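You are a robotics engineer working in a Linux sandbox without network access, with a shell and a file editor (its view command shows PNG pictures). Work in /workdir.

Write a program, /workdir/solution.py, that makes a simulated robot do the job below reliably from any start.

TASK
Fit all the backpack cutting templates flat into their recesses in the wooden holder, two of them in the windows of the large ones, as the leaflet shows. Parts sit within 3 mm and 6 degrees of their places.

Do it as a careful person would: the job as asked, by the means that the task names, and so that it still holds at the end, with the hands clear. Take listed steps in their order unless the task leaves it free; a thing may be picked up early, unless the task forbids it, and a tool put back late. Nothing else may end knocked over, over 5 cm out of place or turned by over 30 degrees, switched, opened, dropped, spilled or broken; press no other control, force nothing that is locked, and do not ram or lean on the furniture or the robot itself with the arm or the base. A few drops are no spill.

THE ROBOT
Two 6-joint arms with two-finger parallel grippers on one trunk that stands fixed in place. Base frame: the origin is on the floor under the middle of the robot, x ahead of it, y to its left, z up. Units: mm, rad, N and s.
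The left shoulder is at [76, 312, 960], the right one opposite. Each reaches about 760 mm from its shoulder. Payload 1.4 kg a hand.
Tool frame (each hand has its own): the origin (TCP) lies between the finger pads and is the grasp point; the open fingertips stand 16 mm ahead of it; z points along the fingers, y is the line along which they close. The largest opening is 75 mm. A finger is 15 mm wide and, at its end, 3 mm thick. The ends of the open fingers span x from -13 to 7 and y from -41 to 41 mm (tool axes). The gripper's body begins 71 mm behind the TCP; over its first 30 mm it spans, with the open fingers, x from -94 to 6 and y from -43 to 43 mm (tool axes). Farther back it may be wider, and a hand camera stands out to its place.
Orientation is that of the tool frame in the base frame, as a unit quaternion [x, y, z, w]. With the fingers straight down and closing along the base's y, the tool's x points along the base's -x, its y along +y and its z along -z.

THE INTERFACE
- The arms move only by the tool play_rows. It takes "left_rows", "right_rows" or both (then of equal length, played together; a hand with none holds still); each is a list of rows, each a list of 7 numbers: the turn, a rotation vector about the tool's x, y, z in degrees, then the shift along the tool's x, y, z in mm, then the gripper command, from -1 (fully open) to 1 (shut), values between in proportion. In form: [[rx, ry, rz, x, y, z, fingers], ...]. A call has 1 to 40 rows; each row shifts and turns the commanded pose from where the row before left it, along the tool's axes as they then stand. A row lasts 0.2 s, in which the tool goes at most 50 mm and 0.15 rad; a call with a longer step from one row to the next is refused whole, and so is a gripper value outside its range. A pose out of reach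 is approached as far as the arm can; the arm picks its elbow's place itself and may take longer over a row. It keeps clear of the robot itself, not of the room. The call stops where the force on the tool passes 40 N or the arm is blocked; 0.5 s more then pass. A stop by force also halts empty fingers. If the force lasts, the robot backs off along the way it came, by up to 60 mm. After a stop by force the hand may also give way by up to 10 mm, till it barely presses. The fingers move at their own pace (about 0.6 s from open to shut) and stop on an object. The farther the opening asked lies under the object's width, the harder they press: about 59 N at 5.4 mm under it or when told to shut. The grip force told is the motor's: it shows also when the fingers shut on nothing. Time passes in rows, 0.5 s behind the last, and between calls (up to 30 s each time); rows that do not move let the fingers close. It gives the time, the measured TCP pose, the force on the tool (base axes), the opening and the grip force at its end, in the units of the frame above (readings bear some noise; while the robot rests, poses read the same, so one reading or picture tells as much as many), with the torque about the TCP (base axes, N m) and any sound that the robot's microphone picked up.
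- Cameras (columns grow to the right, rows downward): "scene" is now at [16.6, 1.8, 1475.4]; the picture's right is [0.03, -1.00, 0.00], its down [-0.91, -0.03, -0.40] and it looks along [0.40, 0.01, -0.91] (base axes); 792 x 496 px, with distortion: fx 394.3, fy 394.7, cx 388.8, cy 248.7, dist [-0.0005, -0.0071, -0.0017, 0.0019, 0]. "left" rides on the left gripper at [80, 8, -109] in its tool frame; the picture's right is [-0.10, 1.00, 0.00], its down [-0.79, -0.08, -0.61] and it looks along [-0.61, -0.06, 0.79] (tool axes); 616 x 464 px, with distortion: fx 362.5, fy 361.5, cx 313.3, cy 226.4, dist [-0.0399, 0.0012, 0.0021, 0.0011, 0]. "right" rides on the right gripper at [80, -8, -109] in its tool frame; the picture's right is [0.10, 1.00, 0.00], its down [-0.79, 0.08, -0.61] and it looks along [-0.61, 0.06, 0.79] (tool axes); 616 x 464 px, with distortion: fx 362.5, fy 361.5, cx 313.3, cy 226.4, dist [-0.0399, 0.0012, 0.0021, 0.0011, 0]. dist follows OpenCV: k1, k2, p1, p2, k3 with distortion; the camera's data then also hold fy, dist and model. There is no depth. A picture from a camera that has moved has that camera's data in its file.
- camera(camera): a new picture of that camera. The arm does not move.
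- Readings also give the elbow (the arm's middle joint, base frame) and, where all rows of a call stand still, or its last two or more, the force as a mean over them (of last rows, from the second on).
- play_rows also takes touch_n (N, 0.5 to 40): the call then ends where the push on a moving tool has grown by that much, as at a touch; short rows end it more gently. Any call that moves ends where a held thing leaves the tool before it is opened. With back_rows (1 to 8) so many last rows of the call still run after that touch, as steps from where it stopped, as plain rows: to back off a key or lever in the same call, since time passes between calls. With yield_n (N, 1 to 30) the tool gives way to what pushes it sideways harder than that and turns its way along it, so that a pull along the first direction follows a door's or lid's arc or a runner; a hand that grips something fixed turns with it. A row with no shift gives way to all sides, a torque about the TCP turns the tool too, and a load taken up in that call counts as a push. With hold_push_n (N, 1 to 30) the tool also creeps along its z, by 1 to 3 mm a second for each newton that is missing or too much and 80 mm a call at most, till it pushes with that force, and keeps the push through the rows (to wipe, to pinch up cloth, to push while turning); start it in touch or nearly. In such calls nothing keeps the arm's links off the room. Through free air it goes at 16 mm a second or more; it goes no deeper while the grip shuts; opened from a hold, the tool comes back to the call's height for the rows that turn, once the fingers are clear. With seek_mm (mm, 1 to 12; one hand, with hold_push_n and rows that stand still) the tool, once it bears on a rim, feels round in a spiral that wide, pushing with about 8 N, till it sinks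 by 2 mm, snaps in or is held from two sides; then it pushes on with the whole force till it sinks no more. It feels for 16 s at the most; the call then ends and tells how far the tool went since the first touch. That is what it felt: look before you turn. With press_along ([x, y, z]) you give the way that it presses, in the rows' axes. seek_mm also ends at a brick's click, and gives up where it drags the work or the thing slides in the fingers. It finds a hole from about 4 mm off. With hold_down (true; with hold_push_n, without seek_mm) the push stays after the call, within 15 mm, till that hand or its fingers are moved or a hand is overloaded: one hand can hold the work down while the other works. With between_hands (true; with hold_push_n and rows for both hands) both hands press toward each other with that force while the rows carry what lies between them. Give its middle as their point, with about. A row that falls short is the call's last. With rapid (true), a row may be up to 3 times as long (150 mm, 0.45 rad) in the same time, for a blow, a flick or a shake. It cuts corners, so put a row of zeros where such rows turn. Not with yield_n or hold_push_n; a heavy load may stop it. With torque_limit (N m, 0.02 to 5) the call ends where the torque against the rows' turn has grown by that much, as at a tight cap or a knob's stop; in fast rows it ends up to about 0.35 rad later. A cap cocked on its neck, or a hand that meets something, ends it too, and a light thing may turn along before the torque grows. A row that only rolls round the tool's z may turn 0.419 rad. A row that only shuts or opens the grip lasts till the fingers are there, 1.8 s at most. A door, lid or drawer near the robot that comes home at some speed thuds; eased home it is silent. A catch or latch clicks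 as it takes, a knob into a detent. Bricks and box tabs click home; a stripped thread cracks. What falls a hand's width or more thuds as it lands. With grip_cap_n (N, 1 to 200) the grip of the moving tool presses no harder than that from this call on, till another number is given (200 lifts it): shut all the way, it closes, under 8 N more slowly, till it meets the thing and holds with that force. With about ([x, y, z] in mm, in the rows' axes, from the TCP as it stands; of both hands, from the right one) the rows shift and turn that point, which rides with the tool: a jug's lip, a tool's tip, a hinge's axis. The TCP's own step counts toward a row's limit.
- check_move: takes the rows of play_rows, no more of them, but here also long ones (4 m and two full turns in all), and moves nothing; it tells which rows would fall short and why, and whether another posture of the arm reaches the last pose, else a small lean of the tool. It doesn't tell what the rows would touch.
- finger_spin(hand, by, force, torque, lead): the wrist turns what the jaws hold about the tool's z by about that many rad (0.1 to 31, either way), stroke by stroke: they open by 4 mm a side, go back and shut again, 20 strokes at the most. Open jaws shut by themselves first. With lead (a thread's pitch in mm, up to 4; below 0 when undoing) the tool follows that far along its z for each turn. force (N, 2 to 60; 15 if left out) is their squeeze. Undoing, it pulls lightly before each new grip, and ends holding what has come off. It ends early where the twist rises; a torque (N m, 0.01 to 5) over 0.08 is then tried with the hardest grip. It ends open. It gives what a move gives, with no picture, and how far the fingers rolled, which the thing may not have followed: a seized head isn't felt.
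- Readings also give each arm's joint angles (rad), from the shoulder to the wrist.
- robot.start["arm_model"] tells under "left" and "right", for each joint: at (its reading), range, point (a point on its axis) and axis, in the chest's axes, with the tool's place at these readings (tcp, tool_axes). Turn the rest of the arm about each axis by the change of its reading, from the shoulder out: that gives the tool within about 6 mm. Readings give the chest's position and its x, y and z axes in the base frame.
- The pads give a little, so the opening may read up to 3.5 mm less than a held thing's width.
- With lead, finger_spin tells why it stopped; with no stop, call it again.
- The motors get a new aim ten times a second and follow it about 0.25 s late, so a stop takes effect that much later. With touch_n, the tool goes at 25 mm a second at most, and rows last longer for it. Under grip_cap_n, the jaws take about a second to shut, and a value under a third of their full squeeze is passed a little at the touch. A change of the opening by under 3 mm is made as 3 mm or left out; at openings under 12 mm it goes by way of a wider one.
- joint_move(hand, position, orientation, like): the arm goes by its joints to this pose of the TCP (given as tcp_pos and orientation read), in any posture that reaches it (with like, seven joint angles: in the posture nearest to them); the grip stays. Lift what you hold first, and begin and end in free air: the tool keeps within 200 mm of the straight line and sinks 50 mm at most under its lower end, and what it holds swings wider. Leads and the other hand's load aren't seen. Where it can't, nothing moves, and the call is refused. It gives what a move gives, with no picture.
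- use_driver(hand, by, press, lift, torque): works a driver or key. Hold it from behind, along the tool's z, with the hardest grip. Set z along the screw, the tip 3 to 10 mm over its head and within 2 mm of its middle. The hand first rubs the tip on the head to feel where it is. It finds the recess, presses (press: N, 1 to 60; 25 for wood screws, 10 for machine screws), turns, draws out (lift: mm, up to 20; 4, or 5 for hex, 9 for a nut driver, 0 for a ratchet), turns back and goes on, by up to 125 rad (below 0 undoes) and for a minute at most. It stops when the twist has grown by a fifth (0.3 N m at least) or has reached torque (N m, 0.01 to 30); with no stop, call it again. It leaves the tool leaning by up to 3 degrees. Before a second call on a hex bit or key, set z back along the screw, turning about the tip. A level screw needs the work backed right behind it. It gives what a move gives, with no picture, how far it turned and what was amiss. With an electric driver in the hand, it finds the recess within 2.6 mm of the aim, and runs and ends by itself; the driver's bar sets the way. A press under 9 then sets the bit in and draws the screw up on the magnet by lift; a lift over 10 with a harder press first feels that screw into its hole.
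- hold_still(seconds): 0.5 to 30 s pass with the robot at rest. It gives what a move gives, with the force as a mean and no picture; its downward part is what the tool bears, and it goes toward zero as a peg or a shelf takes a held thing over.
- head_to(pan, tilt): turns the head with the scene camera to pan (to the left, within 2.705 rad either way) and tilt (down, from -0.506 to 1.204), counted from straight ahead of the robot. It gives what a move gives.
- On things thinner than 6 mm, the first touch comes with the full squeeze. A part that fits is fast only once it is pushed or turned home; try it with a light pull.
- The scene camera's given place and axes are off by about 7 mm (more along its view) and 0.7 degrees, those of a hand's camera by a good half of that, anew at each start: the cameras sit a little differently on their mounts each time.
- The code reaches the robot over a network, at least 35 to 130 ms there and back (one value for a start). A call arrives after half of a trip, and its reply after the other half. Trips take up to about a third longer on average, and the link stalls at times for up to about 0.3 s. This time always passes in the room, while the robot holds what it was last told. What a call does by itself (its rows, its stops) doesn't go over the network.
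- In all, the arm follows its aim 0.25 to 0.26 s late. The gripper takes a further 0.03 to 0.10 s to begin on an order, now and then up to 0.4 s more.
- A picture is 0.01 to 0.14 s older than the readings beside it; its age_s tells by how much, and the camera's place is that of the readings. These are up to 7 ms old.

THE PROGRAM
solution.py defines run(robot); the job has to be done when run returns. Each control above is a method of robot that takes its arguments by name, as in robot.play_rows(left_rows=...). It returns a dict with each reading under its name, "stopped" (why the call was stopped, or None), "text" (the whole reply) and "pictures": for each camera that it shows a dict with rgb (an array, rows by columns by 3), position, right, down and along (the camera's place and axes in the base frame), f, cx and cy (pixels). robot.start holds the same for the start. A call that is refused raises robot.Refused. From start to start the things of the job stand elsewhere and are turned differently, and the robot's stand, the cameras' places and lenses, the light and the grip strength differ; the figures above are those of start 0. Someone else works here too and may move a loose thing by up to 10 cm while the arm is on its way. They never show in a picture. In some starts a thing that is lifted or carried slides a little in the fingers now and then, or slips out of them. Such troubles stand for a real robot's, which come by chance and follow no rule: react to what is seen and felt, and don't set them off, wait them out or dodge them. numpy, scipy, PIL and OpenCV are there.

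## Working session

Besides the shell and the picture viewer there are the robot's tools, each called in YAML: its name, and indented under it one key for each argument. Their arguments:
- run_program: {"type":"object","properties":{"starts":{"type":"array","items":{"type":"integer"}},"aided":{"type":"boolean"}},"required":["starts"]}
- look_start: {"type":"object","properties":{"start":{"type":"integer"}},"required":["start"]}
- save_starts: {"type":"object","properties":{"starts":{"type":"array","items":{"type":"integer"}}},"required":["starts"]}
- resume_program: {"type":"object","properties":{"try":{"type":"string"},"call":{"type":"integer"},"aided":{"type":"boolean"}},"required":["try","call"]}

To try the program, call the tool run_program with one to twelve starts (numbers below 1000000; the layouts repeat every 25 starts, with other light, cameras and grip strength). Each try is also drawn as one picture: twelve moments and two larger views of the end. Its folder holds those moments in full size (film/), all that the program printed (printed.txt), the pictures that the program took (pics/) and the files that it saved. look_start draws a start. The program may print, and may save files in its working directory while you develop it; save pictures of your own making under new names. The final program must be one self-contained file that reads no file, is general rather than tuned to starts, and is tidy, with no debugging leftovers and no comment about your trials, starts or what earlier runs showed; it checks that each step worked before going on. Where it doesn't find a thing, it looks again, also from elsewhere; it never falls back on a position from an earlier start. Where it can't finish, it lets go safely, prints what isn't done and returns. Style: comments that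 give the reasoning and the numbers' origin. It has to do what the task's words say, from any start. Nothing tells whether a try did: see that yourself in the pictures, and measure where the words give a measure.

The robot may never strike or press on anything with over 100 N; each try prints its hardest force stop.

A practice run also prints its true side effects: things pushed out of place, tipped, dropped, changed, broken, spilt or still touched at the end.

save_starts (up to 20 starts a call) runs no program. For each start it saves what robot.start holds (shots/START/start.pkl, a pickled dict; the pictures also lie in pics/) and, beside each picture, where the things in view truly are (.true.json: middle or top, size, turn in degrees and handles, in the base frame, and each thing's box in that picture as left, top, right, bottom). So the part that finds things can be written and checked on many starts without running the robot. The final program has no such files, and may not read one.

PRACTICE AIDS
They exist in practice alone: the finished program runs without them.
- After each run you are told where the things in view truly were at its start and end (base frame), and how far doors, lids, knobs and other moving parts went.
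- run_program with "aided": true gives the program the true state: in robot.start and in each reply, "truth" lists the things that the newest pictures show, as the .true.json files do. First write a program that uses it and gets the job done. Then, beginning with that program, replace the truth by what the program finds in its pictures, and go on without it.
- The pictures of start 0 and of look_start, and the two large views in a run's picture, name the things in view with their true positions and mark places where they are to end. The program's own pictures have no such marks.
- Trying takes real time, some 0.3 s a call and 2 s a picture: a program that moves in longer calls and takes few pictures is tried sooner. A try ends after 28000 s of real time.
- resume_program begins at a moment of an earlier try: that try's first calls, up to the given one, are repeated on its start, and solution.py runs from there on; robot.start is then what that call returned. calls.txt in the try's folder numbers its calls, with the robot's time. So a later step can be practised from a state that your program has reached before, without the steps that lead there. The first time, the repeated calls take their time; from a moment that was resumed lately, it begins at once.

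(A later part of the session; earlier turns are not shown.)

```bash
cd /workdir; cat src/p5_arm.py src/p6_find.py
```

```text
# -------------------------------------------------------------------------------------- the arms

WIDE_OPEN = 75.0


class Trouble(Exception):
    """A step did not work as planned."""


class Missing(Trouble):
    """A template has been sought everywhere in vain."""


class Arm:
    """One arm with its camera: where it truly is, and how to bring it where it should be.

    The readings differ from the truth by an offset in each joint and by a shift of the whole arm.
    Both are learnt from pictures of the holder.
    """

    ERRORS = np.r_[np.array([1, 1, 1, 4, 3, 4]) * DEG, spread(15, 1)]
    # How far friction leaves each joint short of its command, as measured in free air.
    DEAD_BAND = np.array([0.2, 0.8, 0.3, 0.15, 0.3, 0.25]) * DEG
    SHOULDER, SIDES = np.eye(6)[1], np.array([1, -1, 1, -1, 1, 1])

    def __init__(self, robot, name, side):
        self.robot, self.name, self.side = robot, name, side
        self.read(robot.start)
        self.command, self.in_step, self.aperture = self.reading, False, WIDE_OPEN
        self.mount = inv(self.reading) @ View(robot.start["pictures"][name]).pose
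        self.forget()
        self.held = self.in_hand = self.width = None
        self.parking = backward(side, shift(230, 500 * side, 985) @ DOWN)   # out of the scene camera's way

    def read(self, reply):
        self.joints = np.delete(reply[self.name + "_joint angles"], 2)
        self.reading = forward(self.side, self.joints)
        # The joints are told in steps of 0.1 degrees, the position more finely.
        self.finer = reply[self.name + "_tcp_pos"] - self.reading[:3, 3]
        self.reading[:3, 3] += self.finer
        self.opening = reply[self.name + "_width"]
        self.force = np.array(reply[self.name + "_ft_force"])

    # ---- calibration

    def forget(self):
        self.errors, self.doubt, self.sightings = np.zeros(12), np.diag(self.ERRORS ** 2), []

    def base(self, errors):
        return shift(shoulder(self.side)) @ to_pose(errors[..., 6:]) @ shift(-shoulder(self.side))

    def tool_at(self, joints, errors=None):
        errors = self.errors if errors is None else errors
        return self.base(errors) @ forward(self.side, joints + errors[..., :6])

    def joints_for(self, tools):
        """Joint readings at which the tool truly is at these poses, and the margin to the joints' limits.

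        The limits hold for the readings and also for the real joints, which follow from the tool's
        true pose in the base frame. The world is laid out by the scene camera and lies about 1 cm off
        that frame; the readings tell by how much, since they are true to 2 mm ahead of the shoulder.
        """
        joints = backward(self.side, inv(self.base(self.errors)) @ tools) - self.errors[:6]
        ahead = shift(shoulder(self.side) + [390, 0, 0]) @ DOWN
        to_base = shift((ahead - self.tool_at(backward(self.side, ahead)))[:3, 3])
        return joints, np.minimum(slack(joints), slack(backward(self.side, to_base @ tools)))

    @property
    def tool(self):
        return shift(self.finer) @ self.tool_at(self.joints)

    def learn(self, camera):
        """Add a camera pose measured on the holder, and solve for the arm's errors anew."""
        self.sightings.append((self.joints, shift(-self.finer) @ camera))
        joints, cameras = map(np.array, zip(*self.sightings))
        tools = cameras @ inv(self.mount)
        noise = spread(1.0, 0.2)   # play in the joints, which no reading shows
        for _ in range(4):
            trials = self.errors + np.r_[np.zeros((1, 12)), np.diag(self.ERRORS) * 1e-3]
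            misses = (to_six(inv(tools) @ self.tool_at(joints, trials[:, None])) / noise).reshape(13, -1)
            slope = (misses[1:] - misses[0]) / (self.ERRORS[:, None] * 1e-3)
            weight = np.repeat(1 / (1 + (misses[0].reshape(-1, 6) ** 2).sum(1) / 50), 6)
            self.doubt = np.linalg.inv(slope * weight @ slope.T + firm(self.ERRORS))
            self.errors = self.errors - self.doubt @ (slope * weight @ misses[0] + firm(self.ERRORS) @ self.errors)

    def possible_cameras(self, count):
        errors = RNG.multivariate_normal(self.errors, self.doubt, count)
        return self.tool_at(self.joints, errors) @ scatter(count, 1.5, 0.3) @ self.mount

    def look(self):
        view = View(self.robot.camera(camera=self.name)["pictures"][self.name])
        view.pose = self.tool @ self.mount
        return view

    def hide_hand(self, view):
        half = self.opening / 2 + 27
        carriage = grid((8, -94), (-half, half), (-62, -110))
        for body in [carriage] + [hull for half_finger in FINGER_HULLS for hull in both_fingers(half_finger, self.opening)]:
            view.hide(carry(inv(self.mount), body))
        return view

    # ---- motion

    def play(self, path, **options):
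        """Command a row for each set of joint angles."""
        grip = float(np.clip(1 - 2 * self.aperture / WIDE_OPEN, -1, 1))
        poses = forward(self.side, np.array(path))
        for chunk in np.split(poses, range(40, len(poses), 40)):
            steps = to_six(inv(np.r_[self.command[None], chunk[:-1]]) @ chunk)
            rows = np.c_[steps[:, 3:] / DEG, steps[:, :3], np.full(len(chunk), grip)]
            reply = self.robot.play_rows(**{self.name + "_rows": rows.tolist()}, **options)
            self.read(reply)
            self.command = chunk[-1]
            stop = reply["stopped"] or ("out of reach" if "out of reach" in reply["text"] else None)
            if stop:
                # The robot has changed its commanded pose, to somewhere near the measured one.
                self.command, self.in_step = self.reading, False
                raise Trouble(f"the {self.name} arm was stopped: {stop}")

    @property
    def aim(self):
        return backward(self.side, self.command)

    def between(self, start, end, speed):
        """Joint angles from after `start` to `end`, so that a row stays under `speed` mm and 0.12 rad."""
        line = forward(self.side, np.linspace(start, end, 21))
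        steps = to_six(inv(line[:-1]) @ line[1:])
        rows = 20 * max(norm(steps[:, :3]).max() / speed, norm(steps[:, 3:]).max() / min(0.12, speed / 150))
        return list(np.linspace(start, end, int(rows) + 2)[1:])

    def jump(self, joints):
        """Go by the robot's own joint move, which also fixes the commanded pose anew."""
        T = forward(self.side, joints)
        self.read(self.robot.joint_move(hand=self.name, position=T[:3, 3].tolist(), like=np.insert(joints, 2, 0).tolist(),
                                        orientation=Rotation.from_matrix(T[:3, :3]).as_quat().tolist()))
        self.command, self.in_step = T, True

    def shortfall(self, room, route):
        """By how much a route lacks room. Near its ends it may be as tight as they are; elsewhere it needs 25 mm."""
        tools = self.tool_at(np.array(route[:1] + [q for a, b in zip(route, route[1:]) for q in self.between(a, b, 8)]))
        free = np.minimum(*room.clearance(tools, max(self.opening, self.aperture)))
        if self.held:
            free = np.minimum(free, room.above(tools @ self.in_hand, self.held.points, room.far) + 8)
        wanted = [min(free[i], 20) - 3 + 0.25 * norm(tools[:, :3, 3] - tools[i, :3, 3]) for i in (0, -1)]
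        return (np.minimum(np.minimum(*wanted), 25) - free).max()

    def travel(self, room, goal):
        """Go to joint angles by the lowest clear way: straight, or raised and drawn back at the ends."""
        if not self.in_step:
            self.jump(self.joints)
        start = self.aim
        raises = np.array([[0, 0, 0, 0, 0, 0], [0, -0.05, 0, 0.02, 0, 0], [0, -0.11, 0, 0.05, 0, 0],
                           [0, -0.2, 0.05, 0.05, 0, 0], [0, -0.35, 0.25, 0.05, 0, 0], [0, -0.65, 0.7, -0.1, 0, 0]])
        tried = []
        for i, j in sorted(grid(*[np.arange(len(raises))] * 2), key=lambda ij: (max(ij), sum(ij))):
            up, over = np.clip([start + raises[i], goal + raises[j]], JOINT_LOW + 0.03, JOINT_HIGH - 0.03)
            route = [start] + [up] * min(i, 1) + [over] * min(j, 1) + [goal]
            tried.append((self.shortfall(room, route), route))
            if tried[-1][0] <= 0:
                break
        route = min(tried, key=lambda way: way[0])[1]
        path = [q for a, b in zip(route, route[1:]) for q in self.between(a, b, 30)]
        # Slow down at the end and lead by the dead band, so that the arm arrives and stays there.
        lead = self.DEAD_BAND * np.clip((goal - route[-2]) / (2 * DEG), -1, 1)
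        last = path[-2] if len(path) > 1 else start
        self.play(path[:-1] + [(last + 2 * goal) / 3, goal + lead, goal + lead, goal])

    def glide(self, target, speed=8):
        """A short straight move in which each joint is led by its dead band from the start."""
        now, goal = self.joints_for(np.array([self.tool, target]))[0]
        lead = np.sign(goal - now) * self.DEAD_BAND * (np.abs(goal - now) > 0.05 * DEG)
        path = [now + lead * 0.7] + [q + lead for q in self.between(now, goal, speed)] + [goal + lead, goal]
        self.play(self.between(self.aim, path[0], 30)[:-1] + path)

    def settle(self, target, mm):
        """Glide to a pose, and up to twice more while the readings miss it by over `mm`."""
        for _ in range(3):
            self.glide(target)
            miss = to_six(inv(self.tool) @ target)
            if norm(miss[:3]) < mm and norm(miss[3:]) < mm * 0.5 * DEG:
                return

    def poise(self, target, height):
        """Stop `height` mm above a pose, so that the shoulder alone can lower the tool through it.

        The other five joints always come to their places from the same side. That takes up their
        play, and friction leaves each short by a known amount.
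        """
        lead = self.DEAD_BAND * self.SIDES
        above = self.joints_for(target)[0] + lead - self.dip(target, height)
        run_up = (2 * lead + 0.4 * DEG * self.SIDES) * (1 - self.SHOULDER)
        raised = self.aim + self.SHOULDER * np.minimum(0, above - self.aim)
        self.play(self.between(self.aim, raised, 15) + self.between(raised, above - run_up, 15)
                  + [above - share * run_up for share in (1, 0.6, 0.25, 0)])
        log("  poise", (self.joints - above + lead) / DEG)
        if np.abs(self.joints - above).max() > 3 * DEG:
            raise Trouble(f"the {self.name} arm falls short of its aim")

    def dip(self, tool, mm):
        """The turn of the shoulder that lowers a tool by so much."""
        return self.SHOULDER * mm / norm((tool[:3, 3] - shoulder(self.side))[:2])

    def lower(self, target, beyond):
        """From 12 mm above it, go down through a pose as exactly as the arm can, and `beyond` mm farther.

        The shoulder's lag, the largest, then changes only the time of passing. As the shoulder's way
        is an arc, the way is straight from 4 mm under the pose on.
        """
        self.poise(target, 12)
        through, deep = self.joints_for(np.array([target, shift(0, 0, 4 - beyond) @ target]))[0]
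        through = np.where(self.SHOULDER, through + self.DEAD_BAND, self.aim) + self.dip(target, 4)
        deep = through + deep - self.joints_for(target)[0]
        self.play(self.between(self.aim, through, 8) + [through, (through + deep) / 2, deep])
        log("  read", sixd(inv(target) @ self.tool))

    def grip(self, aperture, **options):
        self.aperture = aperture
        self.play([self.aim], **options)



# ------------------------------------------------------------------------- finding the templates

# Two axes across the grey of log RGB. Shade moves a colour only a little in their plane.
CHROMA = np.array([[1, -1, 0] / np.sqrt(2), [1, 1, -2] / np.sqrt(6)], "f4")
LYING_FLAT = firm(spread([15, 15, 2.5], [0.5, 0.5, 20]))
LYING_ANYHOW = firm(spread(10, 15))
SURE, LIKELY, FAINT = 0.62, 0.3, 0.2   # merits: beyond doubt, enough if two pictures agree, worth a look
FLAT_BONUS = 0.08   # a free fit has three more ways to please the picture than a flat one


def soften(image, sigma):
    """A wide blur, at a quarter of the size."""
    return blur(cv2.resize(image.astype("f4"), None, fx=0.25, fy=0.25, interpolation=cv2.INTER_AREA), sigma / 4)


class Finder:
    """Looks for templates anywhere in a hand camera's picture: by colour first, then by their edges."""

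    def __init__(self, view, room, aim):
        self.view, self.room, self.aim, self.eye = view, room, aim, view.pose[:3, 3]
        self.scale = view.picture["f"] / norm(self.eye - aim)   # pixels per mm
        smooth = blur(view.solid, 1.2)
        self.grey, chroma = smooth.mean(2), smooth @ CHROMA.T
        # Board and table are grey, so their tint is that of the light and the camera.
        uv = view.pixels(room.plain)
        uv = uv[sample(view.free, uv) > 0.99]
        self.chroma = chroma - (np.median(sample(chroma, uv), 0) if len(uv) > 20 else 0)

    def tint(self, t):
        """For each pixel, how well it suits the template's plate (0 to 1)."""
        if t.colour in (WHITE, BLACK):
            shade = self.grey - np.log(110) if t.colour == WHITE else np.log(190) - self.grey
            return (np.clip(3 - norm(self.chroma) / 0.1, 0, 1) * np.clip(shade / 0.3, 0, 1)).astype("f4")
        hue, strength = t.colour
        along, across = np.moveaxis(self.chroma @ rot(2, hue * DEG)[:2, :2] / strength, -1, 0)
        return (np.clip(2 * (along - 2 * np.abs(across)), 0, 1) * np.clip(4.5 - 2 * along, 0, 1)).astype("f4")

    def on_ground(self, uv):
        ray = self.view.ray(uv)
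        for level in self.room.levels:
            spot = self.eye + ray * (level + PLATE - self.eye[2]) / min(ray[2], -0.1)
            if self.room.height(spot) > level - 1:
                break
        return spot

    def spots(self, t, tint):
        """Places on the ground where the template may be, the likeliest first."""
        view, size = self.view, t.size * self.scale
        if t.colour in (WHITE, BLACK):
            # Board and table are as white and as black, but only a thing has edges that run all ways.
            edge = np.clip(view.contrast / 0.05 - 0.4, 0, 1) * cv2.erode(view.free, disc(7))
            clue = soften(edge, 8 * self.scale) - norm(soften(view.grain * edge[..., None], 8 * self.scale))
            clue *= soften(tint * view.free, 8 * self.scale) * soften(norm(self.chroma) < 0.2, 8 * self.scale) ** 2
        else:
            clue = soften(tint * view.free, size / 2.5) - soften(tint * view.free, size)
        peaks = np.argwhere((clue == cv2.dilate(clue, disc(size / 4))) & (clue > max(0.03, 0.25 * clue.max())))
        return [self.on_ground(peak[::-1] * 4 + 1.5) for peak in peaks[np.argsort(-clue[tuple(peaks.T)])]]

    def laid(self, t, attitudes, spot):
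        """Poses, in the camera's frame, that rest on the ground about in line with `spot`."""
        aside = at_height(RNG.normal(size=(len(attitudes), 2)), 0)
        rays = spot + aside * t.size / 4 - self.eye
        ground = self.room.height(spot + aside[::-1] * t.size / 2)
        offset = attitudes[:, :3, :3] @ t.middle
        height = ground + offset[:, 2] - carry(attitudes, t.points[t.hull.vertices])[..., 2].min(1)
        where = self.eye + rays * ((height - self.eye[2]) / rays[:, 2])[:, None]
        return inv(self.view.pose) @ shift(where - offset) @ attitudes

    def coloured(self, t, T, tint):
        uv = self.view.project(carry(T, t.inner))
        seen = sample(self.view.free, uv)
        return (sample(tint, uv) * seen).sum(1) / (0.8 * seen.sum(1) + 0.2 * len(t.inner))

    def varied(self, t, poses, count, flat):
        """Offspring of good poses: slid, tilted or turned round, since a fit can catch on half the edges."""
        mm, degrees = ([t.size / 6] * 2 + [0], [0, 0, 6]) if flat else ([t.size / 6] * 2 + [3], [18, 18, 10])
        turns = [rot(2, np.pi), rot(2, np.pi / 2)] + ([] if flat else [rot(0, np.pi), rot(1, np.pi)])
        turns = np.array(turns + [np.eye(4)] * 5)
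        moves = turns[RNG.integers(len(turns), size=count)] @ scatter(count, mm, degrees)
        return poses[np.arange(count) % len(poses)] @ shift(t.middle) @ moves @ shift(-t.middle)

    def judge(self, t, tint):
        def merit(T, share, visible):
            # A quarter of any edges are met by chance; the more are met beyond that, the surer the pose.
            poses = self.view.pose @ T
            gap = self.room.above(poses, t.points, self.room.ground)
            likely = np.where(lean(poses) > 155 * DEG, 0.5, 1) / (1 + (gap / 12) ** 4)
            on_holder = self.room.height(poses[:, :3, 3]) > self.room.levels[0] - 1
            if on_holder.any():
                likely[on_holder] *= np.clip(self.view.score(T[on_holder], t.marks, 3, 1.0)[0] / 0.2 - 0.75, 0, 1)
            return (share - 0.25) / 0.75 * visible / 0.55 * np.minimum(0.4 + self.coloured(t, T, tint), 1) * likely
        return merit

    def breed(self, t, guesses, flat, tint):
        view, prior, judge = self.view, LYING_FLAT if flat else LYING_ANYHOW, self.judge(t, tint)
        poses, merits = np.zeros((0, 4, 4)), np.zeros(0)
        for _ in range(3 if flat else 4):
            fitted, gained = view.sift(guesses, guesses, t.edges, prior, (8, 8, 5, 3), 4.0, judge)
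            poses, merits = np.r_[poses, fitted], np.r_[merits, gained]
            order = np.argsort(-merits)[:60]
            marks = carry(poses[order], [(0, 0, 0), (0, 0, KNOB_TOP)])
            twin = np.tril(norm(marks[:, None] - marks).max(-1) < 3, -1).any(1)
            order = order[~twin][:12]
            poses, merits = poses[order], merits[order]
            guesses = self.varied(t, poses[:8], 64 if flat else 200, flat)
        T, merit = view.best_fit(poses, t.edges, prior, judge=judge)
        return view.pose @ T, merit + FLAT_BONUS * flat

    def search(self, t, radius, lowest=0):
        """The best pose within `radius` of the aim, and its merit. `lowest` 1 leaves the holder out."""
        tint, neutral = self.tint(t), t.colour in (WHITE, BLACK)
        spots = [s for s in self.spots(t, tint) if self.room.may_lie(s) and norm(s - self.aim) < radius
                 and self.room.height(s) < self.room.levels[lowest] + 1]
        found = [(None, 0.0)]
        for flat in (True, False):
            for spot in spots[:4 if neutral else 3]:
                attitudes = rot(2, RNG.uniform(0, 2 * np.pi, 1500)) if flat else t.attitudes(3000)
                guesses = self.laid(t, attitudes, spot)
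                if not neutral:
                    colour = self.coloured(t, guesses, tint)
                    if colour.max() < 0.4:
                        continue
                    guesses = guesses[np.argsort(-colour)]
                found.append(self.breed(t, guesses[:200 if flat else 600], flat, tint))
                if flat and found[-1][1] > SURE:
                    return found[-1]
        return max(found, key=lambda f: f[1])

    def check(self, t, pose):
        """Fit a pose known from another picture, to within the error of the arms: pose and merit."""
        flat = lean(pose) < 3 * DEG
        deviations = spread([4, 4, 2.5], [0.5, 0.5, 3]) if flat else spread(3.5, 4)
        T = inv(self.view.pose) @ pose
        guesses = T @ to_pose(RNG.normal(size=(120, 6)) * deviations)
        T, merit = self.view.best_fit(guesses, t.edges, firm(deviations), T, judge=self.judge(t, self.tint(t)))
        return self.view.pose @ T, merit + FLAT_BONUS * flat
```

```bash
cd /workdir; cat src/p7_plan.py; cat dev/debug.py
```

```text
# -------------------------------------------------------------------------------------- planning
# Costs share one scale: 1 is a joint 0.1 rad from its limit, or a hand that leans by 25 degrees.

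APPROACH, LIFT = 40.0, 32.0   # straight runs to a grasp and up from it; the lift clears other knobs
SPARE = 16.0                  # how much wider than their load the fingers open
REGRASP_COST = 2.5
TOPPLED = 70 * DEG            # a plate that leans more than this rests on its knob


def hand_clears(t, grasps, width, extra=0.0):
    """Whether the hand, opened a little, stays 2 mm off the knob, and that and `extra` off the plate's faces."""
    points = carry(grasps, np.concatenate(hand_clouds(width + 5)))
    hit = np.abs(points[..., 2] - PLATE / 2) < PLATE / 2 + 2.2 + extra
    hit[hit] = t.covers(points[hit][:, :2], 2)
    hit |= (norm(points[..., :2]) < KNOB_RADIUS + 2) & (np.abs(points[..., 2] - KNOB_TOP / 2) < KNOB_TOP / 2 + 2)
    return ~hit.any(1)


def grasps_of(t):
    """Ways to hold a template: tool poses in its frame, the widths between the pads, and costs."""
    # The pads meet a thing 7 mm from their ends, or 4 mm where it lies too low for that.
    turn, pitch, shallow = grid(np.arange(0, 360, 7.5) * DEG, np.arange(-120, 121, 7.5) * DEG, (0, 1)).T
    hands = rot(1, -pitch) @ DOWN @ shift(-1, 0, -9 - 3.5 * shallow)
    # A wide plate stops fingertips that come too low. A narrow one would get between them, so they aim higher.
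    narrow = t.outline.outside(np.zeros(2)) > -KNOB_RADIUS - SPARE / 2
    extra = 2.3 * narrow * (np.abs(pitch) < 50 * DEG)
    found, left = [], np.ones(len(turn), bool)
    for height in (15.8, 17.0, 18.2, 19.4, 20.6):   # on the knob, as low as the plate lets the fingers go
        poses = shift(0, 0, height) @ rot(2, turn) @ hands
        good = left.copy()
        good[left] = hand_clears(t, poses[left], 2 * KNOB_RADIUS, extra[left, None])
        found.append((poses[good], 2 * KNOB_RADIUS, 0.25 * (height - 15.8 - extra[good]) + 1.5 * shallow[good]))
        left &= ~good
    # A toppled template may also be taken by two parallel edges of its plate.
    for out in t.outline.out:
        ends = (t.rim @ out).min(), (t.rim @ out).max()
        if (t.outline.out @ out).min() < -0.999 and np.ptp(ends) < WIDE_OPEN - 2 * SPARE:
            for aside in (-4, 0, 4):
                pads = rot(2, np.arctan2(*out[::-1]) - np.pi / 2) @ shift(aside, np.mean(ends), PLATE / 2)
                poses = pads @ hands[turn == 0]
                good = hand_clears(t, poses, np.ptp(ends))
                found.append((poses[good], np.ptp(ends), 0.5 + abs(aside) / 8 + shallow[turn == 0][good]))
    return (np.concatenate([f[0] for f in found]), np.concatenate([np.full(len(f[0]), f[1]) for f in found]),
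            np.concatenate([f[2] for f in found]))


def strain(arm, tools):
    """The cost of working at tool poses. Near its limits an arm is coarse and has no room to correct."""
    margin = arm.joints_for(tools)[1]
    near = margin > 0.06
    for way in (shift(0, 0, LIFT) @ tools[near], tools[near] @ shift(0, 0, -APPROACH)):
        margin[near] = np.minimum(margin[near], arm.joints_for(way)[1] + 0.02)
    return np.where(margin > 0.06, 0.1 / np.maximum(margin, 0.06), np.inf)


def low_view(arm, tools, least):
    """The cost of a camera that looks at the fingertips from less than `least` above the level."""
    sight = unit(tools[:, :3, :3] @ (arm.mount[:3, 3] - [0, 0, 9]))
    return (np.maximum(least - np.arcsin(sight[:, 2]), 0) / (10 * DEG)) ** 2


class Planner:
    """Chooses for one template the arm, the grasp, and whether to set it down on the way."""

    def __init__(self, arms, room, t, seat):
        self.arms, self.room, self.t = arms, room, t
        self.seats = seat @ rot(2, 2 * np.pi * np.arange(t.turns) / t.turns)
        t.grasps = t.grasps or grasps_of(t)
        self.grasps, self.widths, self.costs = t.grasps
        self.to_seat = {arm: self.seating(arm, self.grasps, self.widths).min(0) for arm in arms}
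        self.flat_places = self.toppled_places = None

    def work(self, arm, tools, widths):
        """Strain, and costs for little room and for what has failed before.

        The fingertips may just touch other things; the rest of the hand keeps 5 mm off.
        """
        cost = strain(arm, tools)
        for failed in self.t.failures:
            cost += 3 * (norm(transposed(tools - failed)) < [0.3, 0.3, 0.3, 30]).all(1)
        for width in np.unique(widths):
            these = np.isfinite(cost) & (widths == width)
            tips, rest = np.minimum(*(self.room.clearance(tools[these] @ shift(0, 0, -back), width + SPARE)
                                      for back in (0, APPROACH / 2)))
            cost[these] += np.where((tips > -1) & (rest > 5), np.exp(-tips / 2) + 3 * np.exp(-rest / 6), np.inf)
        return cost

    def taking(self, arm, tools, widths):
        return self.work(arm, tools, widths) + low_view(arm, tools, 22 * DEG)

    def seating(self, arm, grasps, widths):
        """Costs by seat and grasp. Aiming at a recess needs a steeper view than taking a knob."""
        costs = np.array([self.work(arm, seat @ grasps, widths) for seat in self.seats])
        return costs + ((np.pi - lean(grasps)) / (27 * DEG)) ** 2 + low_view(arm, grasps, 33 * DEG)

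    def rated(self, poses, finishing, count):
        """Resting places with the cost of going on from each, given each arm's costs after a grasp."""
        poses = RNG.permutation(poses)[:count]
        onward = np.full(len(poses), np.inf)
        for arm in self.arms:
            costs = finishing[arm] + self.costs
            for i in np.argsort(costs)[:60]:
                if np.isfinite(costs[i]):
                    tools = poses @ self.grasps[i]
                    onward = np.minimum(onward, costs[i] + strain(arm, tools) + low_view(arm, tools, 22 * DEG))
        # The plain board is a better ground than the holder with its recesses.
        onward += self.room.height(poses[:, :3, 3]) > self.room.board[2, 3] + 1
        best = np.argsort(onward)[:count // 2]
        return poses[best], onward[best]

    def releases(self, arm, grasps, widths, before, places, may_tilt):
        """For each grasp the best way found to set the template down: cost, pose let go in, pose at rest.

        If the hand can't lean far enough, it lets go with the plate tilted on an edge, by up to 40
        degrees. That is short of the template's balance, so it settles flat.
        """
        places, onward = places
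        result = np.full(len(grasps), np.inf), np.zeros((len(grasps), 4, 4)), np.zeros((len(grasps), 4, 4))
        usable = np.flatnonzero(np.isfinite(before))
        if len(usable) and len(places):
            i, j = RNG.choice(usable, 60000), RNG.integers(len(places), size=60000)
            away = unit(grasps[:, :2, 2])
            edge = rot(2, np.arctan2(*away.T[::-1])) @ shift((away @ self.t.rim.T).max(1), 0, 0)
            tilt = np.clip(np.pi - lean(grasps)[i] - RNG.uniform(20, 60, len(i)) * DEG, 0, 40 * DEG) * may_tilt
            poses = places[j] @ edge[i] @ rot(1, tilt) @ inv(edge)[i]
            costs = REGRASP_COST + before[i] + onward[j] + (tilt / (25 * DEG)) ** 2
            order = np.argsort(costs + strain(arm, poses @ grasps[i]))[:5000]
            costs[order] += self.work(arm, poses[order] @ grasps[i[order]], widths[i[order]])
            order = order[np.argsort(-costs[order])]
            for out, values in zip(result, (costs[order], poses[order], places[j[order]])):
                out[i[order]] = values
        return result

    def laying_flat(self, arm, grasps, widths, before):
        if self.flat_places is None:
            self.flat_places = self.rated(self.room.resting_places(self.t, np.eye(4)), self.to_seat, 4000)
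        return self.releases(arm, grasps, widths, before, self.flat_places, True)

    def moving_toppled(self, arm, grasps, widths, before):
        """Like laying_flat, but the template stays toppled, where a better grasp can reach it."""
        if self.toppled_places is None:
            attitude = shift(-self.t.pose[:3, 3]) @ self.t.pose
            lying = shift(0, 0, -carry(attitude, self.t.points)[:, 2].min()) @ attitude @ self.grasps
            tips, rest = (carry(lying, cloud)[..., 2].min(1) for cloud in hand_clouds(2 * KNOB_RADIUS + SPARE))
            clear = np.where((tips > 0) & (rest > 8), np.exp(-tips / 2), np.inf)
            finishing = {a: self.laying_flat(a, self.grasps, self.widths, clear)[0] for a in self.arms}
            self.toppled_places = self.rated(self.room.resting_places(self.t, attitude), finishing, 4000)
        return self.releases(arm, grasps, widths, before, self.toppled_places, False)

    def detours(self):
        """The ways to set the template down, each with the least that it can cost."""
        ways = [(self.laying_flat, REGRASP_COST + 1), (self.moving_toppled, 2 * REGRASP_COST + 3)]
        return ways if lean(self.t.pose) > TOPPLED else ways[:1]

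    def pick(self):
        """Arm, grasp and width for the template as it lies, or None."""
        taking = {arm: self.taking(arm, self.t.pose @ self.grasps, self.widths) + self.costs for arm in self.arms}
        costs = np.array([taking[arm] + self.to_seat[arm] for arm in self.arms])
        for way, least in self.detours():
            if costs.min() > least:
                costs = np.minimum(costs, [way(arm, self.grasps, self.widths, taking[arm])[0] for arm in self.arms])
        if not np.isfinite(costs.min()):
            return None
        which, i = np.unravel_index(costs.argmin(), costs.shape)
        self.debug = costs.min()
        return self.arms[which], self.grasps[i], self.widths[i]

    def put(self, arm):
        """For the grasp in hand: the turn in which to seat it, or else the poses of its setting down."""
        held = arm, inv(arm.in_hand)[None], np.array([arm.width])
        costs = self.seating(*held)[:, 0]
        best = costs.min(), rot(2, 2 * np.pi * costs.argmin() / self.t.turns), None
        for way, least in self.detours():
            if best[0] > least:
                cost, release, rest = (a[0] for a in way(*held, np.zeros(1)))
                if cost < best[0]:
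                    best = cost, None, (release, rest)
        return best[1:] if np.isfinite(best[0]) else (None, (self.t.pose, self.t.pose))


# ---- development only
import builtins as _b, pickle, time, traceback
np.set_printoptions(precision=2, suppress=True, linewidth=200, legacy="1.25")
K6 = np.array([1, 1, 1, DEG, DEG, DEG])
def sixd(T): return to_six(T) / K6
_out = open('out.txt', 'w'); _t0 = time.time(); _state = dict(t=0, pics=0, calls=0); _LOG = []; _WAS = {}
def log(*a): _b.print(f"[{_state['calls']} {_state['t']:.0f}s p{_state['pics']}]", *a, file=_out, flush=True)
def print(*a): log('PRINT', *a); _b.print(*a)
class Spy:
    def __init__(s, r): s.r = r; s.start = r.start; s.Refused = r.Refused
    def __getattr__(s, n):
        def f(**k):
            r = getattr(s.r, n)(**k); _state['calls'] += 1; _state['t'] = r.get('time_s', _state['t']); _state['pics'] += n == 'camera'
            if n == 'camera': _state['truth'] = r.get('truth')
            j = _state.get('job'); held = [a.held.name for a in j.arms if a.held] if j and hasattr(j, 'arms') else []
            for q in r.get('truth') or []:
                c = np.array(q.get('centre') or q.get('top'), float); old = _WAS.get(q['name']); now = (c, q.get('yaw') or 0, q.get('tilt') or 0)
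                if old is not None and (np.abs(c - old[0]).max() > 1.5 or abs((now[1] - old[1] + 180) % 360 - 180) > 2 or abs(now[2] - old[2]) > 2):
                    if not any(q['name'].startswith(h) for h in held): log('  MOVED', n, q['name'], *old, '->', *now)
                    _WAS[q['name']] = now
                elif old is None: _WAS[q['name']] = now
            if 'out of reach' in r['text']: log('  REACH', r['text'].split('time_s')[0][:600], r['text'].split('head pan')[-1][:600].replace('\n', ' | '))
            extra = r['text'].split('head pan')[-1].split('\n', 1)[1:]
            if r.get('stopped') or (n != 'camera' and 'sound' in r['text']): log('  STOP/SOUND', n, r.get('stopped'), r['text'][:200].split('time_s')[0], extra)
            return r
        return f
_look = Arm.look
def _spy_look(a):
    v = _look(a); j = _state['job']
    _LOG.append(dict(n=_state['pics'], h=a.name, pic=v.picture, pose=v.pose, mount=a.mount, opening=a.opening, joints=a.joints, errors=a.errors, doubt=a.doubt, finer=a.finer, held=a.held and a.held.name, in_hand=a.in_hand, width=a.width,
                     holder=j.holder.pose, board=j.board, leaflet=j.leaflet, parts=[(t.pose, t.seated) for t in j.templates], truth=_state.get('truth')))
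    return v
Arm.look = _spy_look
_init = Job.__init__
def _spy_init(j, r): _state['job'] = j; _init(j, r)
Job.__init__ = _spy_init
_run = run
def run(robot):
    try: _run(Spy(robot))
    except Exception: print(traceback.format_exc()[-1500:])
    finally:
        for e in _LOG: e['pic'] = dict(e['pic'], rgb=cv2.imencode('.png', e['pic']['rgb'])[1])
        pickle.dump(_LOG, open('log.pkl', 'wb')); log('real', time.time() - _t0, 'cpu', time.process_time())
```

```bash
cd /workdir; sed -n 1,260p src/p8_job.py
```

```text
# --------------------------------------------------------------------------------------- the job

GRIP_FORCE = 25    # holds a knob firmly, yet lets a plate right itself when it is pressed home
HOLDER_SEEN = 0.45  # the share of the holder's edges that must be met; chance meets about a quarter


def level(T):
    return shift(T[:3, 3]) @ rot(2, heading(T))


def apart(t, a, b):
    """The farthest that a point of the template lies from its twin in another pose."""
    return norm(carry(a, t.points) - carry(b, t.points)).max()


def nearest_twin(t, pose, to):
    """Of the poses that look alike, because the outline is symmetric, the one nearest to another."""
    return min((pose @ rot(2, 2 * np.pi * k / t.turns) for k in range(t.turns)), key=lambda T: apart(t, T, to))


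class Job:
    def __init__(self, robot):
        self.robot = robot
        self.templates = make_templates()
        self.holder = Holder(self.templates)
        self.arms = [Arm(robot, "left", 1), Arm(robot, "right", -1)]
        self.board = self.leaflet = self.busy = None

    def room(self, without=None):
        loose = [t for t in self.templates if t is not without and not any(arm.held is t for arm in self.arms)]
        return Room(self.holder, self.board, self.leaflet, loose)

    def arm_for(self, spot):
        return self.arms[int(spot[1] < 0)]

    @property
    def loaded(self):
        """The arm that holds a template, if one does."""
        return next((arm for arm in self.arms if arm.held), None)

    def use(self, arm):
        """Only one arm is over the table at a time; None parks both."""
        if self.loaded:
            raise Trouble("a template is still in the hand")
        if self.busy and self.busy is not arm:
            self.busy.travel(self.room(), self.busy.parking)
        self.busy = arm

    # ---- the holder, which is the reference for everything else

    def move_holder(self, pose):
        for t in self.templates:
            if t.seated:
                t.pose = pose @ inv(self.holder.pose) @ t.pose
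        self.holder.pose = pose

    def overview(self):
        """Find the holder with the scene camera, and the first time also the board and the leaflet."""
        if self.loaded:   # a load gets out of the view too, but stays over the board
            self.hover(self.loaded, self.board[:3, 3] + [0, 330 * self.loaded.side, 0], distance=100)
        else:
            self.use(None)
        x, y, z, turn = grid(np.arange(320, 720, 18.0), np.arange(-320, 321, 18.0), (745, 785, 825),
                             np.arange(0, 360, 12) * DEG).T
        for pan, tilt in ((0, 1.0), (0.3, 0.85), (-0.3, 0.85)):
            self.robot.head_to(pan=pan, tilt=tilt)
            view = View(self.robot.camera(camera="scene")["pictures"]["scene"], thinnest=1)
            guesses = search_holder(view, self.holder, inv(view.pose) @ shift(x, y, z) @ rot(2, turn),
                                    to_six(scatter(1000, [15, 15, 25], [0, 0, 8])))
            T, score = view.best_fit(guesses[:6], self.holder.edges, firm(spread([20, 20, 15], [0.7, 0.7, 10])), step=3)
            log("overview", score, sixd(view.pose @ T))
            if score > HOLDER_SEEN:
                break
        else:
            raise Trouble("the holder is not in sight")
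        self.move_holder(level(view.pose @ T))
        if self.board is None:
            view.pose = self.holder.pose @ inv(T)
            view.hide(carry(T, at_height(self.holder.outline.sample(10)[0], 0)), 4)
            under = self.holder.pose @ shift(0, 0, -HOLDER_HEIGHT)
            board, score = view.refit(sheet_edges(BOARD_SIZE), under, under @ scatter(600, [50, 30, 0.5], [0.1, 0.1, 6]), 600)
            self.board = level(board)
            upright = shift(0, 0, -BOARD_HEIGHT) @ rot(0, np.pi / 2 - LEAFLET_LEAN) @ shift(0, LEAFLET_SIZE[1] / 2, 0)
            foot = self.board @ shift(0, BOARD_SIZE[1] / 2 + 25, 0)
            leaflet, share = view.refit(sheet_edges(LEAFLET_SIZE), foot @ upright,
                                        foot @ scatter(600, [80, 15, 1], [0.5, 0.1, 2]) @ upright, 600)
            self.leaflet = level(leaflet @ inv(upright))
            log("board", score, sixd(inv(self.holder.pose) @ self.board), "leaflet", share, sixd(inv(self.board) @ self.leaflet))

    def fit_holder(self, arm, view, doubt):
        """The holder's pose in a hand's picture, or None. `doubt` are random moves that it may have made."""
        expected = self.holder.pose
        possible = view.pose @ inv(arm.possible_cameras(len(doubt))) @ expected @ doubt
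        pose, score = view.refit(self.holder.edges, expected, possible, 100, step=3)
        if score < HOLDER_SEEN + 0.1:
            errors = to_six(inv(expected) @ possible)
            guesses = inv(view.pose) @ possible
            guesses = np.r_[search_holder(view, self.holder, guesses, errors), guesses[-400:]]
            T, wider = view.best_fit(guesses, self.holder.edges, np.linalg.inv(np.cov(errors.T)),
                                     inv(view.pose) @ expected, step=3)
            log("  wide holder", score, wider)
            pose, score = max((pose, score), (view.pose @ T, wider), key=lambda found: found[1])
        log("  holder", round(score, 2), sixd(inv(expected) @ pose))
        return pose if score > HOLDER_SEEN else None

    def register(self, arm, view):
        """Correct a picture's place by the holder in it; if the holder has been moved, follow it."""
        unmasked = view.free.copy()
        for t in self.templates:
            if t.seated:
                view.hide(carry(inv(view.pose) @ t.pose, t.knob_points))
        pose = self.fit_holder(arm, view, scatter(4000, [3, 3, 1], [0.1, 0.1, 0.7]))
        view.free = unmasked
        if pose is None:
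            before = self.holder.pose
            self.overview()
            raise Trouble(f"the holder was sought anew, {norm((self.holder.pose - before)[:3, 3]):.0f} mm from its place")
        if norm((pose - self.holder.pose)[:2, 3]) > 7 or abs(heading(inv(pose) @ self.holder.pose)) > 2 * DEG:
            self.move_holder(shift(*pose[:2, 3], self.holder.pose[2, 3]) @ rot(2, heading(pose)))
        view.pose = self.holder.pose @ inv(pose) @ view.pose

    def calibrate(self, arm):
        """Look at the holder from postures as unlike as possible, beginning high above it."""
        nominal, mounts = arm.mount, []
        arm.forget()
        postures = [(60, 0, 15, 190), (110, -70, 10, 150), (90, 70, 10, 150), (0, 0, 45, 150), (150, 0, -5, 130),
                    (120, -30, 20, 190), (60, 30, 30, 190)]
        for along, swing, tilt, distance in postures:
            spot = self.holder.pose[:3, 3] + [-10, arm.side * along, 0]
            view = self.look_at(spot, swing, tilt, distance, arm)
            mount, score = find_mount(View(view.picture), nominal, arm.opening)
            log("  mount", score, sixd(inv(nominal) @ mount))
            if score > 0.4:
                mounts.append(to_six(inv(nominal) @ mount))
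                arm.mount = nominal @ to_pose(np.median(mounts, 0))
            pose = self.fit_holder(arm, view, scatter(6000, 0.5, 0.1))
            if pose is not None:
                arm.learn(self.holder.pose @ inv(pose) @ view.pose)
            if len(arm.sightings) >= 5:
                break
        log("calibrated", arm.name, arm.errors[:6] / DEG, arm.errors[6:9])
        if len(arm.sightings) < 3:
            raise Trouble(f"the {arm.name} hand's camera does not find the holder")

    # ---- looking for templates

    def hover(self, arm, spot, swing=0, tilt=0, distance=140):
        """Point the fingers at a spot from a distance, swung and tilted by about so many degrees."""
        room = self.room()
        yaw, pitch, extra = grid(np.arange(-90, 91, 10) * DEG, np.arange(-15, 66, 5) * DEG, (0, 50, 100, 200)).T
        azimuth = np.arctan2(*(spot - shoulder(arm.side))[1::-1])
        tools = shift(spot) @ rot(2, azimuth + yaw) @ rot(1, -pitch) @ DOWN @ shift(10, 0, -distance - extra)
        joints, margin = arm.joints_for(tools)
        cost = np.abs(yaw / DEG - swing) + 2 * np.abs(pitch / DEG - tilt) + extra
        cost[(margin < 0.08) | (np.minimum(*room.clearance(tools, WIDE_OPEN)) < 40)] = np.inf
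        if not np.isfinite(cost.min()):
            raise Trouble("a place is out of the cameras' reach")
        arm.travel(room, joints[cost.argmin()])

    def look_at(self, spot, swing=0, tilt=0, distance=140, arm=None):
        arm = arm or self.arm_for(spot)
        self.use(arm)
        arm.aperture = WIDE_OPEN
        self.hover(arm, spot, swing, tilt, distance)
        return arm.hide_hand(arm.look())

    def study(self, t, spot):
        """Look at a spot from several sides, till two pictures agree on how the template lies there."""
        t.hints = [hint for hint in t.hints if norm(hint[1] - spot) > 30]
        finders, poses = [], []
        # For each picture: its side, the agreement that is enough, and the least that is worth going on.
        for swing, tilt, enough, least in ((0, 0, 1, -1), (60, 20, LIKELY + 0.1, 0.12), (-60, 20, LIKELY, 0.12),
                                           (0, 35, LIKELY - 0.02, 1)):
            finders.append(Finder(self.look_at(spot, swing, tilt, 115), self.room(t), spot))
            pose, merit = finders[-1].search(t, 70)
            log("  study", t.name, round(merit, 2), pose is not None and (sixd(pose)[:3], round(lean(pose) / DEG)))
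            if merit > SURE and lean(pose) < 3 * DEG:
                t.pose = pose
                return
            if merit > FAINT:
                poses.append(pose)
            if len(finders) > 1:
                if not poses:
                    return
                checks = [sorted((f.check(t, pose) for f in finders), key=lambda fit: -fit[1]) for pose in poses]
                (first, best), (second, agreement) = max(checks, key=lambda fits: fits[0][1] + 2 * fits[1][1])[:2]
                log("  agree", round(best, 2), round(agreement, 2), round(lean(first) / DEG), round(lean(second) / DEG))
                if agreement > enough:
                    t.pose = first @ to_pose(to_six(inv(first) @ second) / 2)
                    return
                if agreement < least and best < LIKELY + 0.05:
                    return

    def spots(self, columns, rows):
        """Places on the ground, given in the board's frame."""
        room = self.room()
        spots = carry(self.board, at_height(grid(columns, rows), 0))
        return [at_height(spot[:2], room.height(spot)) for spot in spots if room.may_lie(spot)]

    def scan(self, spot, templates, lowest=0):
        """Seek templates in one picture of a spot. What isn't beyond doubt is noted as a hint."""
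        finder = Finder(self.look_at(spot), self.room(), spot)
        for t in templates:
            pose, merit = finder.search(t, 160, lowest)
            log("  scan", t.name, round(merit, 2), round(lean(pose) / DEG), pose[:3, 3].round()) if merit > FAINT else 0
            if merit > SURE and lean(pose) < 3 * DEG:
                t.pose = pose
            elif merit > FAINT:
                t.hints = sorted(t.hints + [(merit, t.place(pose))], key=lambda hint: -hint[0])

    def survey(self):
        """Take stock, so that the arms know what is in their way: go round the board, then follow the hints."""
        for side in (1, -1):
            for x, y in ((90, -135), (275, -110), (275, 0), (275, 110), (410, 110), (410, 0), (410, -110)):
                lost = [t for t in self.templates if t.pose is None]
                for spot in self.spots([x * side], [y]) if lost else []:
                    self.scan(spot, lost, lowest=1)
        for t in self.templates:
            if t.pose is None and t.hints:
                self.study(t, t.hints[0][1])

    def find(self, t):
        """Follow the best hints; when only weak ones are left, go over the table first, nearest places first."""
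        centre = t.hints[0][1] if t.hints else self.holder.pose[:3, 3]
        sweep = sorted(self.spots(np.arange(-490, 491, 140), (-130, -20, 90, 200)), key=lambda s: norm(s - centre))
        studied = []
        while t.pose is None:
            least = min(FAINT + 0.05 * len(studied), LIKELY + 0.1) if sweep else FAINT
            fresh = [spot for merit, spot in t.hints if merit > least and all(norm(spot - old) > 30 for old in studied)]
            if fresh and len(studied) < 12:
                studied.append(fresh[0])
                self.study(t, fresh[0])
            elif sweep:
                self.scan(sweep.pop(0), [t])
            else:
                raise Missing("it is nowhere to be seen")

    def lose(self, t, spot, why):
        t.pose, t.seated, t.hints = None, False, [(1, spot)]
        raise Trouble(why)

    # ---- taking a template

    def look_again(self, arm, t):
        """From just over the template, see whether it still lies as thought."""
        spot = t.place(t.pose)
        finder = Finder(arm.hide_hand(arm.look()), self.room(t), spot)
        pose, merit = finder.check(t, t.pose)
        other, better = finder.search(t, 150) if merit < SURE + 0.1 else (None, 0)
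        log("  again", round(merit, 2), sixd(inv(t.pose) @ pose), round(better, 2),
            other is not None and sixd(inv(t.pose) @ nearest_twin(t, other, pose)))
        if better > max(merit + 0.1, FAINT):
            if better < SURE and apart(t, nearest_twin(t, other, pose), pose) > 10:
                self.lose(t, t.place(other), "it lies otherwise than thought")
            pose = nearest_twin(t, other, pose)
        elif merit < FAINT:
            self.lose(t, spot, "it is no longer there")
        t.pose = pose
```

```bash
cd /workdir; sed -n 261,500p src/p8_job.py
```

```text
    def see_load(self, arm, view, sunk=False):
        """Measure how the held template sits in the fingers, and mask it in the picture."""
        t, tool = arm.held, view.pose @ inv(arm.mount)
        edges = t.top_edges if sunk else t.edges
        if arm.opening < arm.width - 4:
            raise Trouble("it slipped out of the fingers")
        pads, fits = shift(0, 0, 9), []
        for size in (1, 5):   # The pads fix three ways of moving; in the others it may also have slid.
            slid = pads @ scatter(200, [1.2 * size, 0.5, 1.2 * size], [0.5, 1.2 * size, 0.5]) @ inv(pads)
            spun = scatter(200, 0, [0, 0, 2.5 * size])
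            fits.append(view.refit(edges, tool @ arm.in_hand, tool @ slid @ arm.in_hand @ spun, 16 if size == 1 else 200))
        pose, score = fits[int(fits[1][1] > fits[0][1] + 0.08)]
        log("  held", [round(f[1], 2) for f in fits], sixd(inv(tool @ arm.in_hand) @ pose), arm.opening)
        arm.in_hand = inv(tool) @ pose
        view.hide(carry(inv(arm.mount) @ arm.in_hand, t.points))
        return score

    def pick(self, t):
        planner = Planner(self.arms, self.room(t), t, self.holder.pose @ t.seat)
        arm, grasp, width = planner.pick() or self.lose(t, t.place(t.pose), "no grasp reaches it")
        log("pick", t.name, arm.name, round(planner.debug, 1), "pitch", round(np.arctan2(-grasp[2, 0], -grasp[2, 2]) / DEG), width, round(lean(t.pose) / DEG))
        self.use(arm)
        planned, arm.aperture = t.pose, width + SPARE + 8
        t.failures.append(planned @ grasp)
        arm.travel(self.room(), arm.joints_for(planned @ grasp @ shift(0, 0, -APPROACH))[0])
        self.look_again(arm, t)
        if apart(t, planned, t.pose) > 14:
            t.failures.pop()
            return
        arm.aperture = width + SPARE
        arm.glide(t.pose @ grasp @ shift(0, 0, -APPROACH / 2))
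        arm.settle(t.pose @ grasp, 2)
        # Closing centres the thing and squares it to the pads; the rest of the miss stays.
        miss = to_six(inv(arm.tool) @ t.pose @ grasp)
        arm.grip(0, grip_cap_n=GRIP_FORCE)
        if arm.opening > width + 1:   # the gripper is sometimes late
            arm.play([arm.aim] * 4)
        log("  grip", miss / K6, arm.opening)
        if abs(arm.opening - width + 0.5) > 3.5:
            self.let_go(arm, width)
            raise Trouble("the fingers missed it")
        arm.held, arm.width, arm.in_hand = t, width, to_pose(miss * [1, 0, 1, 0, 1, 0]) @ inv(grasp)
        taken = arm.tool
        aside = self.room().way_out(t)
        if aside.any():
            log("  aside", aside)
            arm.glide(shift(aside + [0, 0, 2]) @ taken)
        arm.glide(shift(aside + [0, 0, LIFT]) @ taken)
        caught = (arm.tool - taken)[2, 3] < LIFT / 2
        if caught or self.see_load(arm, arm.hide_hand(arm.look())) < 0.25:
            arm.glide(shift(aside) @ taken)
            self.let_go(arm, width)
            self.lose(t, taken[:3, 3], "it is caught" if caught else "it does not sit in the fingers as planned")
        t.failures.pop()

    def let_go(self, arm, width):
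        """Ease off, open, and draw the fingers back along their length."""
        arm.play(arm.between(arm.aim, arm.joints, 8))
        arm.held = None
        arm.grip(max(width, arm.opening) + SPARE)
        if arm.opening < arm.aperture - SPARE / 2:
            arm.play([arm.aim] * 4)
        arm.glide(arm.tool @ shift(0, 0, -APPROACH))

    # ---- putting it down

    def observe(self, arm, t, turn, sunk):
        """From one picture, and so true to each other: the held template's pose and its seat's."""
        view = arm.hide_hand(arm.look())
        self.see_load(arm, view, sunk)
        self.register(arm, view)
        return view.pose @ inv(arm.mount) @ arm.in_hand, self.seat_in(view, t) @ turn

    def seat_in(self, view, t):
        """A template's seat. A window shifts with the play of the panel that it is cut in."""
        if not t.host:
            return self.holder.pose @ t.seat
        home = self.holder.pose @ t.host.seat
        pose, score = view.refit(t.host.top_edges, home, home @ scatter(100, [0.6, 0.6, 0.1], [0.05, 0.05, 0.5]), 8)
        log("  host", round(score, 2), sixd(inv(home) @ pose))
        return pose @ inv(t.host.seat) @ t.seat

    def insert(self, arm, t, turn):
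        """Lower the template into its recess. Whether it went in.

        The arm repeats to about 0.7 mm, which is also the gap. So if the template lands on the rim,
        it is lifted and lowered again, and each time half of the miss is taken for a bias.
        """
        over = shift(0, 0, LIFT) @ self.holder.pose @ t.seat @ turn @ inv(arm.in_hand)
        arm.travel(self.room(), arm.joints_for(over)[0])
        arm.poise(over, 0)
        pose, seat = self.observe(arm, t, turn, False)
        log("  over", sixd(inv(seat) @ pose))
        bias = np.zeros(3)
        for hop in range(9):
            on_rim = seat @ shift(-bias[0], -bias[1], PLATE) @ rot(2, -bias[2])
            arm.lower(arm.tool @ arm.in_hand @ inv(pose) @ on_rim @ inv(arm.in_hand), 2 * PLATE)
            pose, seat = self.observe(arm, t, turn, True)
            miss = inv(seat) @ pose
            # A plate caught in the recess's mouth stands 4 mm high; a picture tells that to about 1 mm.
            height = carry(miss, at_height(t.rim, 0))[:, 2].max()
            log("  down", sixd(miss), round(height, 1))
            if height < 2.4 + 0.2 * hop:
                return True
            bias += 0.5 * np.clip([*miss[:2, 3], heading(miss)], -spread(3, 3)[[0, 1, 5]], spread(3, 3)[[0, 1, 5]])
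        return False

    def stands_out(self, eye, t, pose, seat):
        """By how many mm the template's rim, as seen from the camera, lies outside its recess.

        A picture tells heights poorly, but a plate that is not sunk is seen shifted against the recess.
        """
        eye = carry(inv(seat), eye[None])
        rim = carry(inv(seat) @ pose, at_height(t.rim, PLATE))
        outside = [t.outline.outside((eye + (rim - eye) * (z - eye[:, 2:]) / (rim - eye)[:, 2:])[:, :2]).max()
                   for z in PLATE + np.array([-0.7, 0, 0.7])]
        return max(min(outside) - GAP, rim[:, 2].mean() - PLATE - 3.5)

    def inspect(self, t, swing, arm):
        """Whether the template looks flush in its recess from one side; notes where it is if it doesn't."""
        view = self.look_at(t.place(t.pose), swing, 15, 110, arm)
        self.register(arm, view)
        seat = nearest_twin(t, self.seat_in(view, t), t.pose)
        sunk, score = view.refit(t.top_edges, seat, seat @ scatter(200, [0.8, 0.8, 0.5], [0.5, 0.5, 1.5]), 12)
        free, better = view.refit(t.top_edges, seat, seat @ shift(0, 0, 3) @ scatter(200, 4, 5), 200)
        pose = free if better > score + 0.06 else sunk
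        marks = view.score((inv(view.pose) @ pose)[None], t.marks, 1.5)[0][0]
        out = self.stands_out(view.pose[:3, 3], t, pose, seat)
        log("  inspect", t.name, round(score, 2), round(better, 2), "marks", round(marks, 2), sixd(inv(seat) @ sunk), sixd(inv(seat) @ free), round(out, 2))
        t.seated = out < 1.3 and marks > 0.12
        t.pose = seat if t.seated else pose
        return t.seated

    def check(self, t, arm):
        """An end that is raised toward the camera hardly shows, so two sides must agree. Each has a second look."""
        for side in (1, -1):
            if not any(self.inspect(t, swing * side, arm) for swing in (50, 70)):
                raise Trouble("it does not lie flat in its recess")

    def set_down(self, arm, release, rest):
        log("set down", sixd(inv(self.board) @ rest), round(lean(release) / DEG))
        arm.travel(self.room(), arm.joints_for(shift(0, 0, LIFT) @ release @ inv(arm.in_hand))[0])
        self.see_load(arm, arm.hide_hand(arm.look()))
        # Going 2 mm too low makes sure of the touch; the soft arm then presses with a few newtons.
        arm.glide(shift(0, 0, 12) @ release @ inv(arm.in_hand))
        arm.glide(shift(0, 0, -2) @ release @ inv(arm.in_hand), 5)
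        arm.held.pose = rest
        self.let_go(arm, arm.width)

    def put(self, arm):
        t = arm.held
        turn, stopover = Planner(self.arms, self.room(), t, self.holder.pose @ t.seat).put(arm)
        if stopover:
            self.set_down(arm, *stopover)
            return
        t.failures.append(self.holder.pose @ t.seat @ turn @ inv(arm.in_hand))
        if self.insert(arm, t, turn):
            t.failures.pop()
        t.pose = arm.tool @ arm.in_hand
        self.let_go(arm, arm.width)
        self.check(t, arm)

    # ---- the whole

    def back_off(self):
        """After a trouble: note what has left the fingers, and get the hand into free air."""
        arm = self.busy
        if arm:
            if arm.held and arm.opening < arm.width - 4:
                arm.held.pose, arm.held.hints = None, [(1, at_height(arm.tool[:2, 3], self.board[2, 3]))]
                arm.held = None
            if np.minimum(*self.room().clearance(arm.tool, arm.opening)) < 20:
                if not arm.held:
                    arm.grip(max(arm.aperture, 2 * KNOB_RADIUS + SPARE))
                arm.play(arm.between(arm.aim, arm.joints + [0, -0.07, 0, 0.04, 0, 0], 8))

    def attempt(self, what, step, *arguments):
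        """Do a step. If it goes wrong, say so, back off and return the trouble."""
        try:
            step(*arguments)
        except Exception as trouble:   # also a refused call, or a fit that breaks down on a poor picture
            log(traceback.format_exc()) if not isinstance(trouble, Trouble) else 0
            print(f"{what}: {trouble}")
            if step != self.back_off:
                self.attempt("backing off", self.back_off)
            return trouble
        return None

    def advance(self, t):
        if self.loaded:
            self.put(self.loaded)
        elif t.pose is None:
            self.find(t)
        else:
            self.pick(t)

    def fit(self, t):
        """Find, take and put the template till it is seated. A toppled one may need seven of these steps."""
        for _ in range(20):
            if t.seated or isinstance(self.attempt(t.name, self.advance, t), Missing):
                break
        for _ in range(3):
            if self.loaded:
                taken_from = self.loaded.held.pose
                self.attempt("putting back", self.set_down, self.loaded, taken_from, taken_from)

    def prepare(self):
        for arm in self.arms:
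            arm.jump(arm.parking)
        self.overview()
        before = self.holder.pose
        for arm in self.arms:
            self.calibrate(arm)
        self.overview()
        if norm((self.holder.pose - before)[:3, 3]) > 8 or abs(heading(inv(before) @ self.holder.pose)) > 2 * DEG:
            raise Trouble("the holder has moved meanwhile")

    def run(self):
        if all(self.attempt("calibrating", self.prepare) for _ in range(3)):
            return
        self.attempt("taking stock", self.survey)
        for _ in range(3):
            for t in self.templates:
                if not t.seated and (not t.host or t.host.seated):
                    self.fit(t)
            for t in sorted((t for t in self.templates if t.seated), key=lambda t: t.pose[1, 3]):
                self.attempt(t.name, self.check, t, self.arm_for(t.place(t.pose)))
            if all(t.seated for t in self.templates):
                break


def run(robot):
    job = Job(robot)
    job.run()
    job.attempt("parking", job.use, None)
    left = [t.name for t in job.templates if not t.seated]
    print("Not in place: " + ", ".join(left) if left else "All templates are in place.")
```

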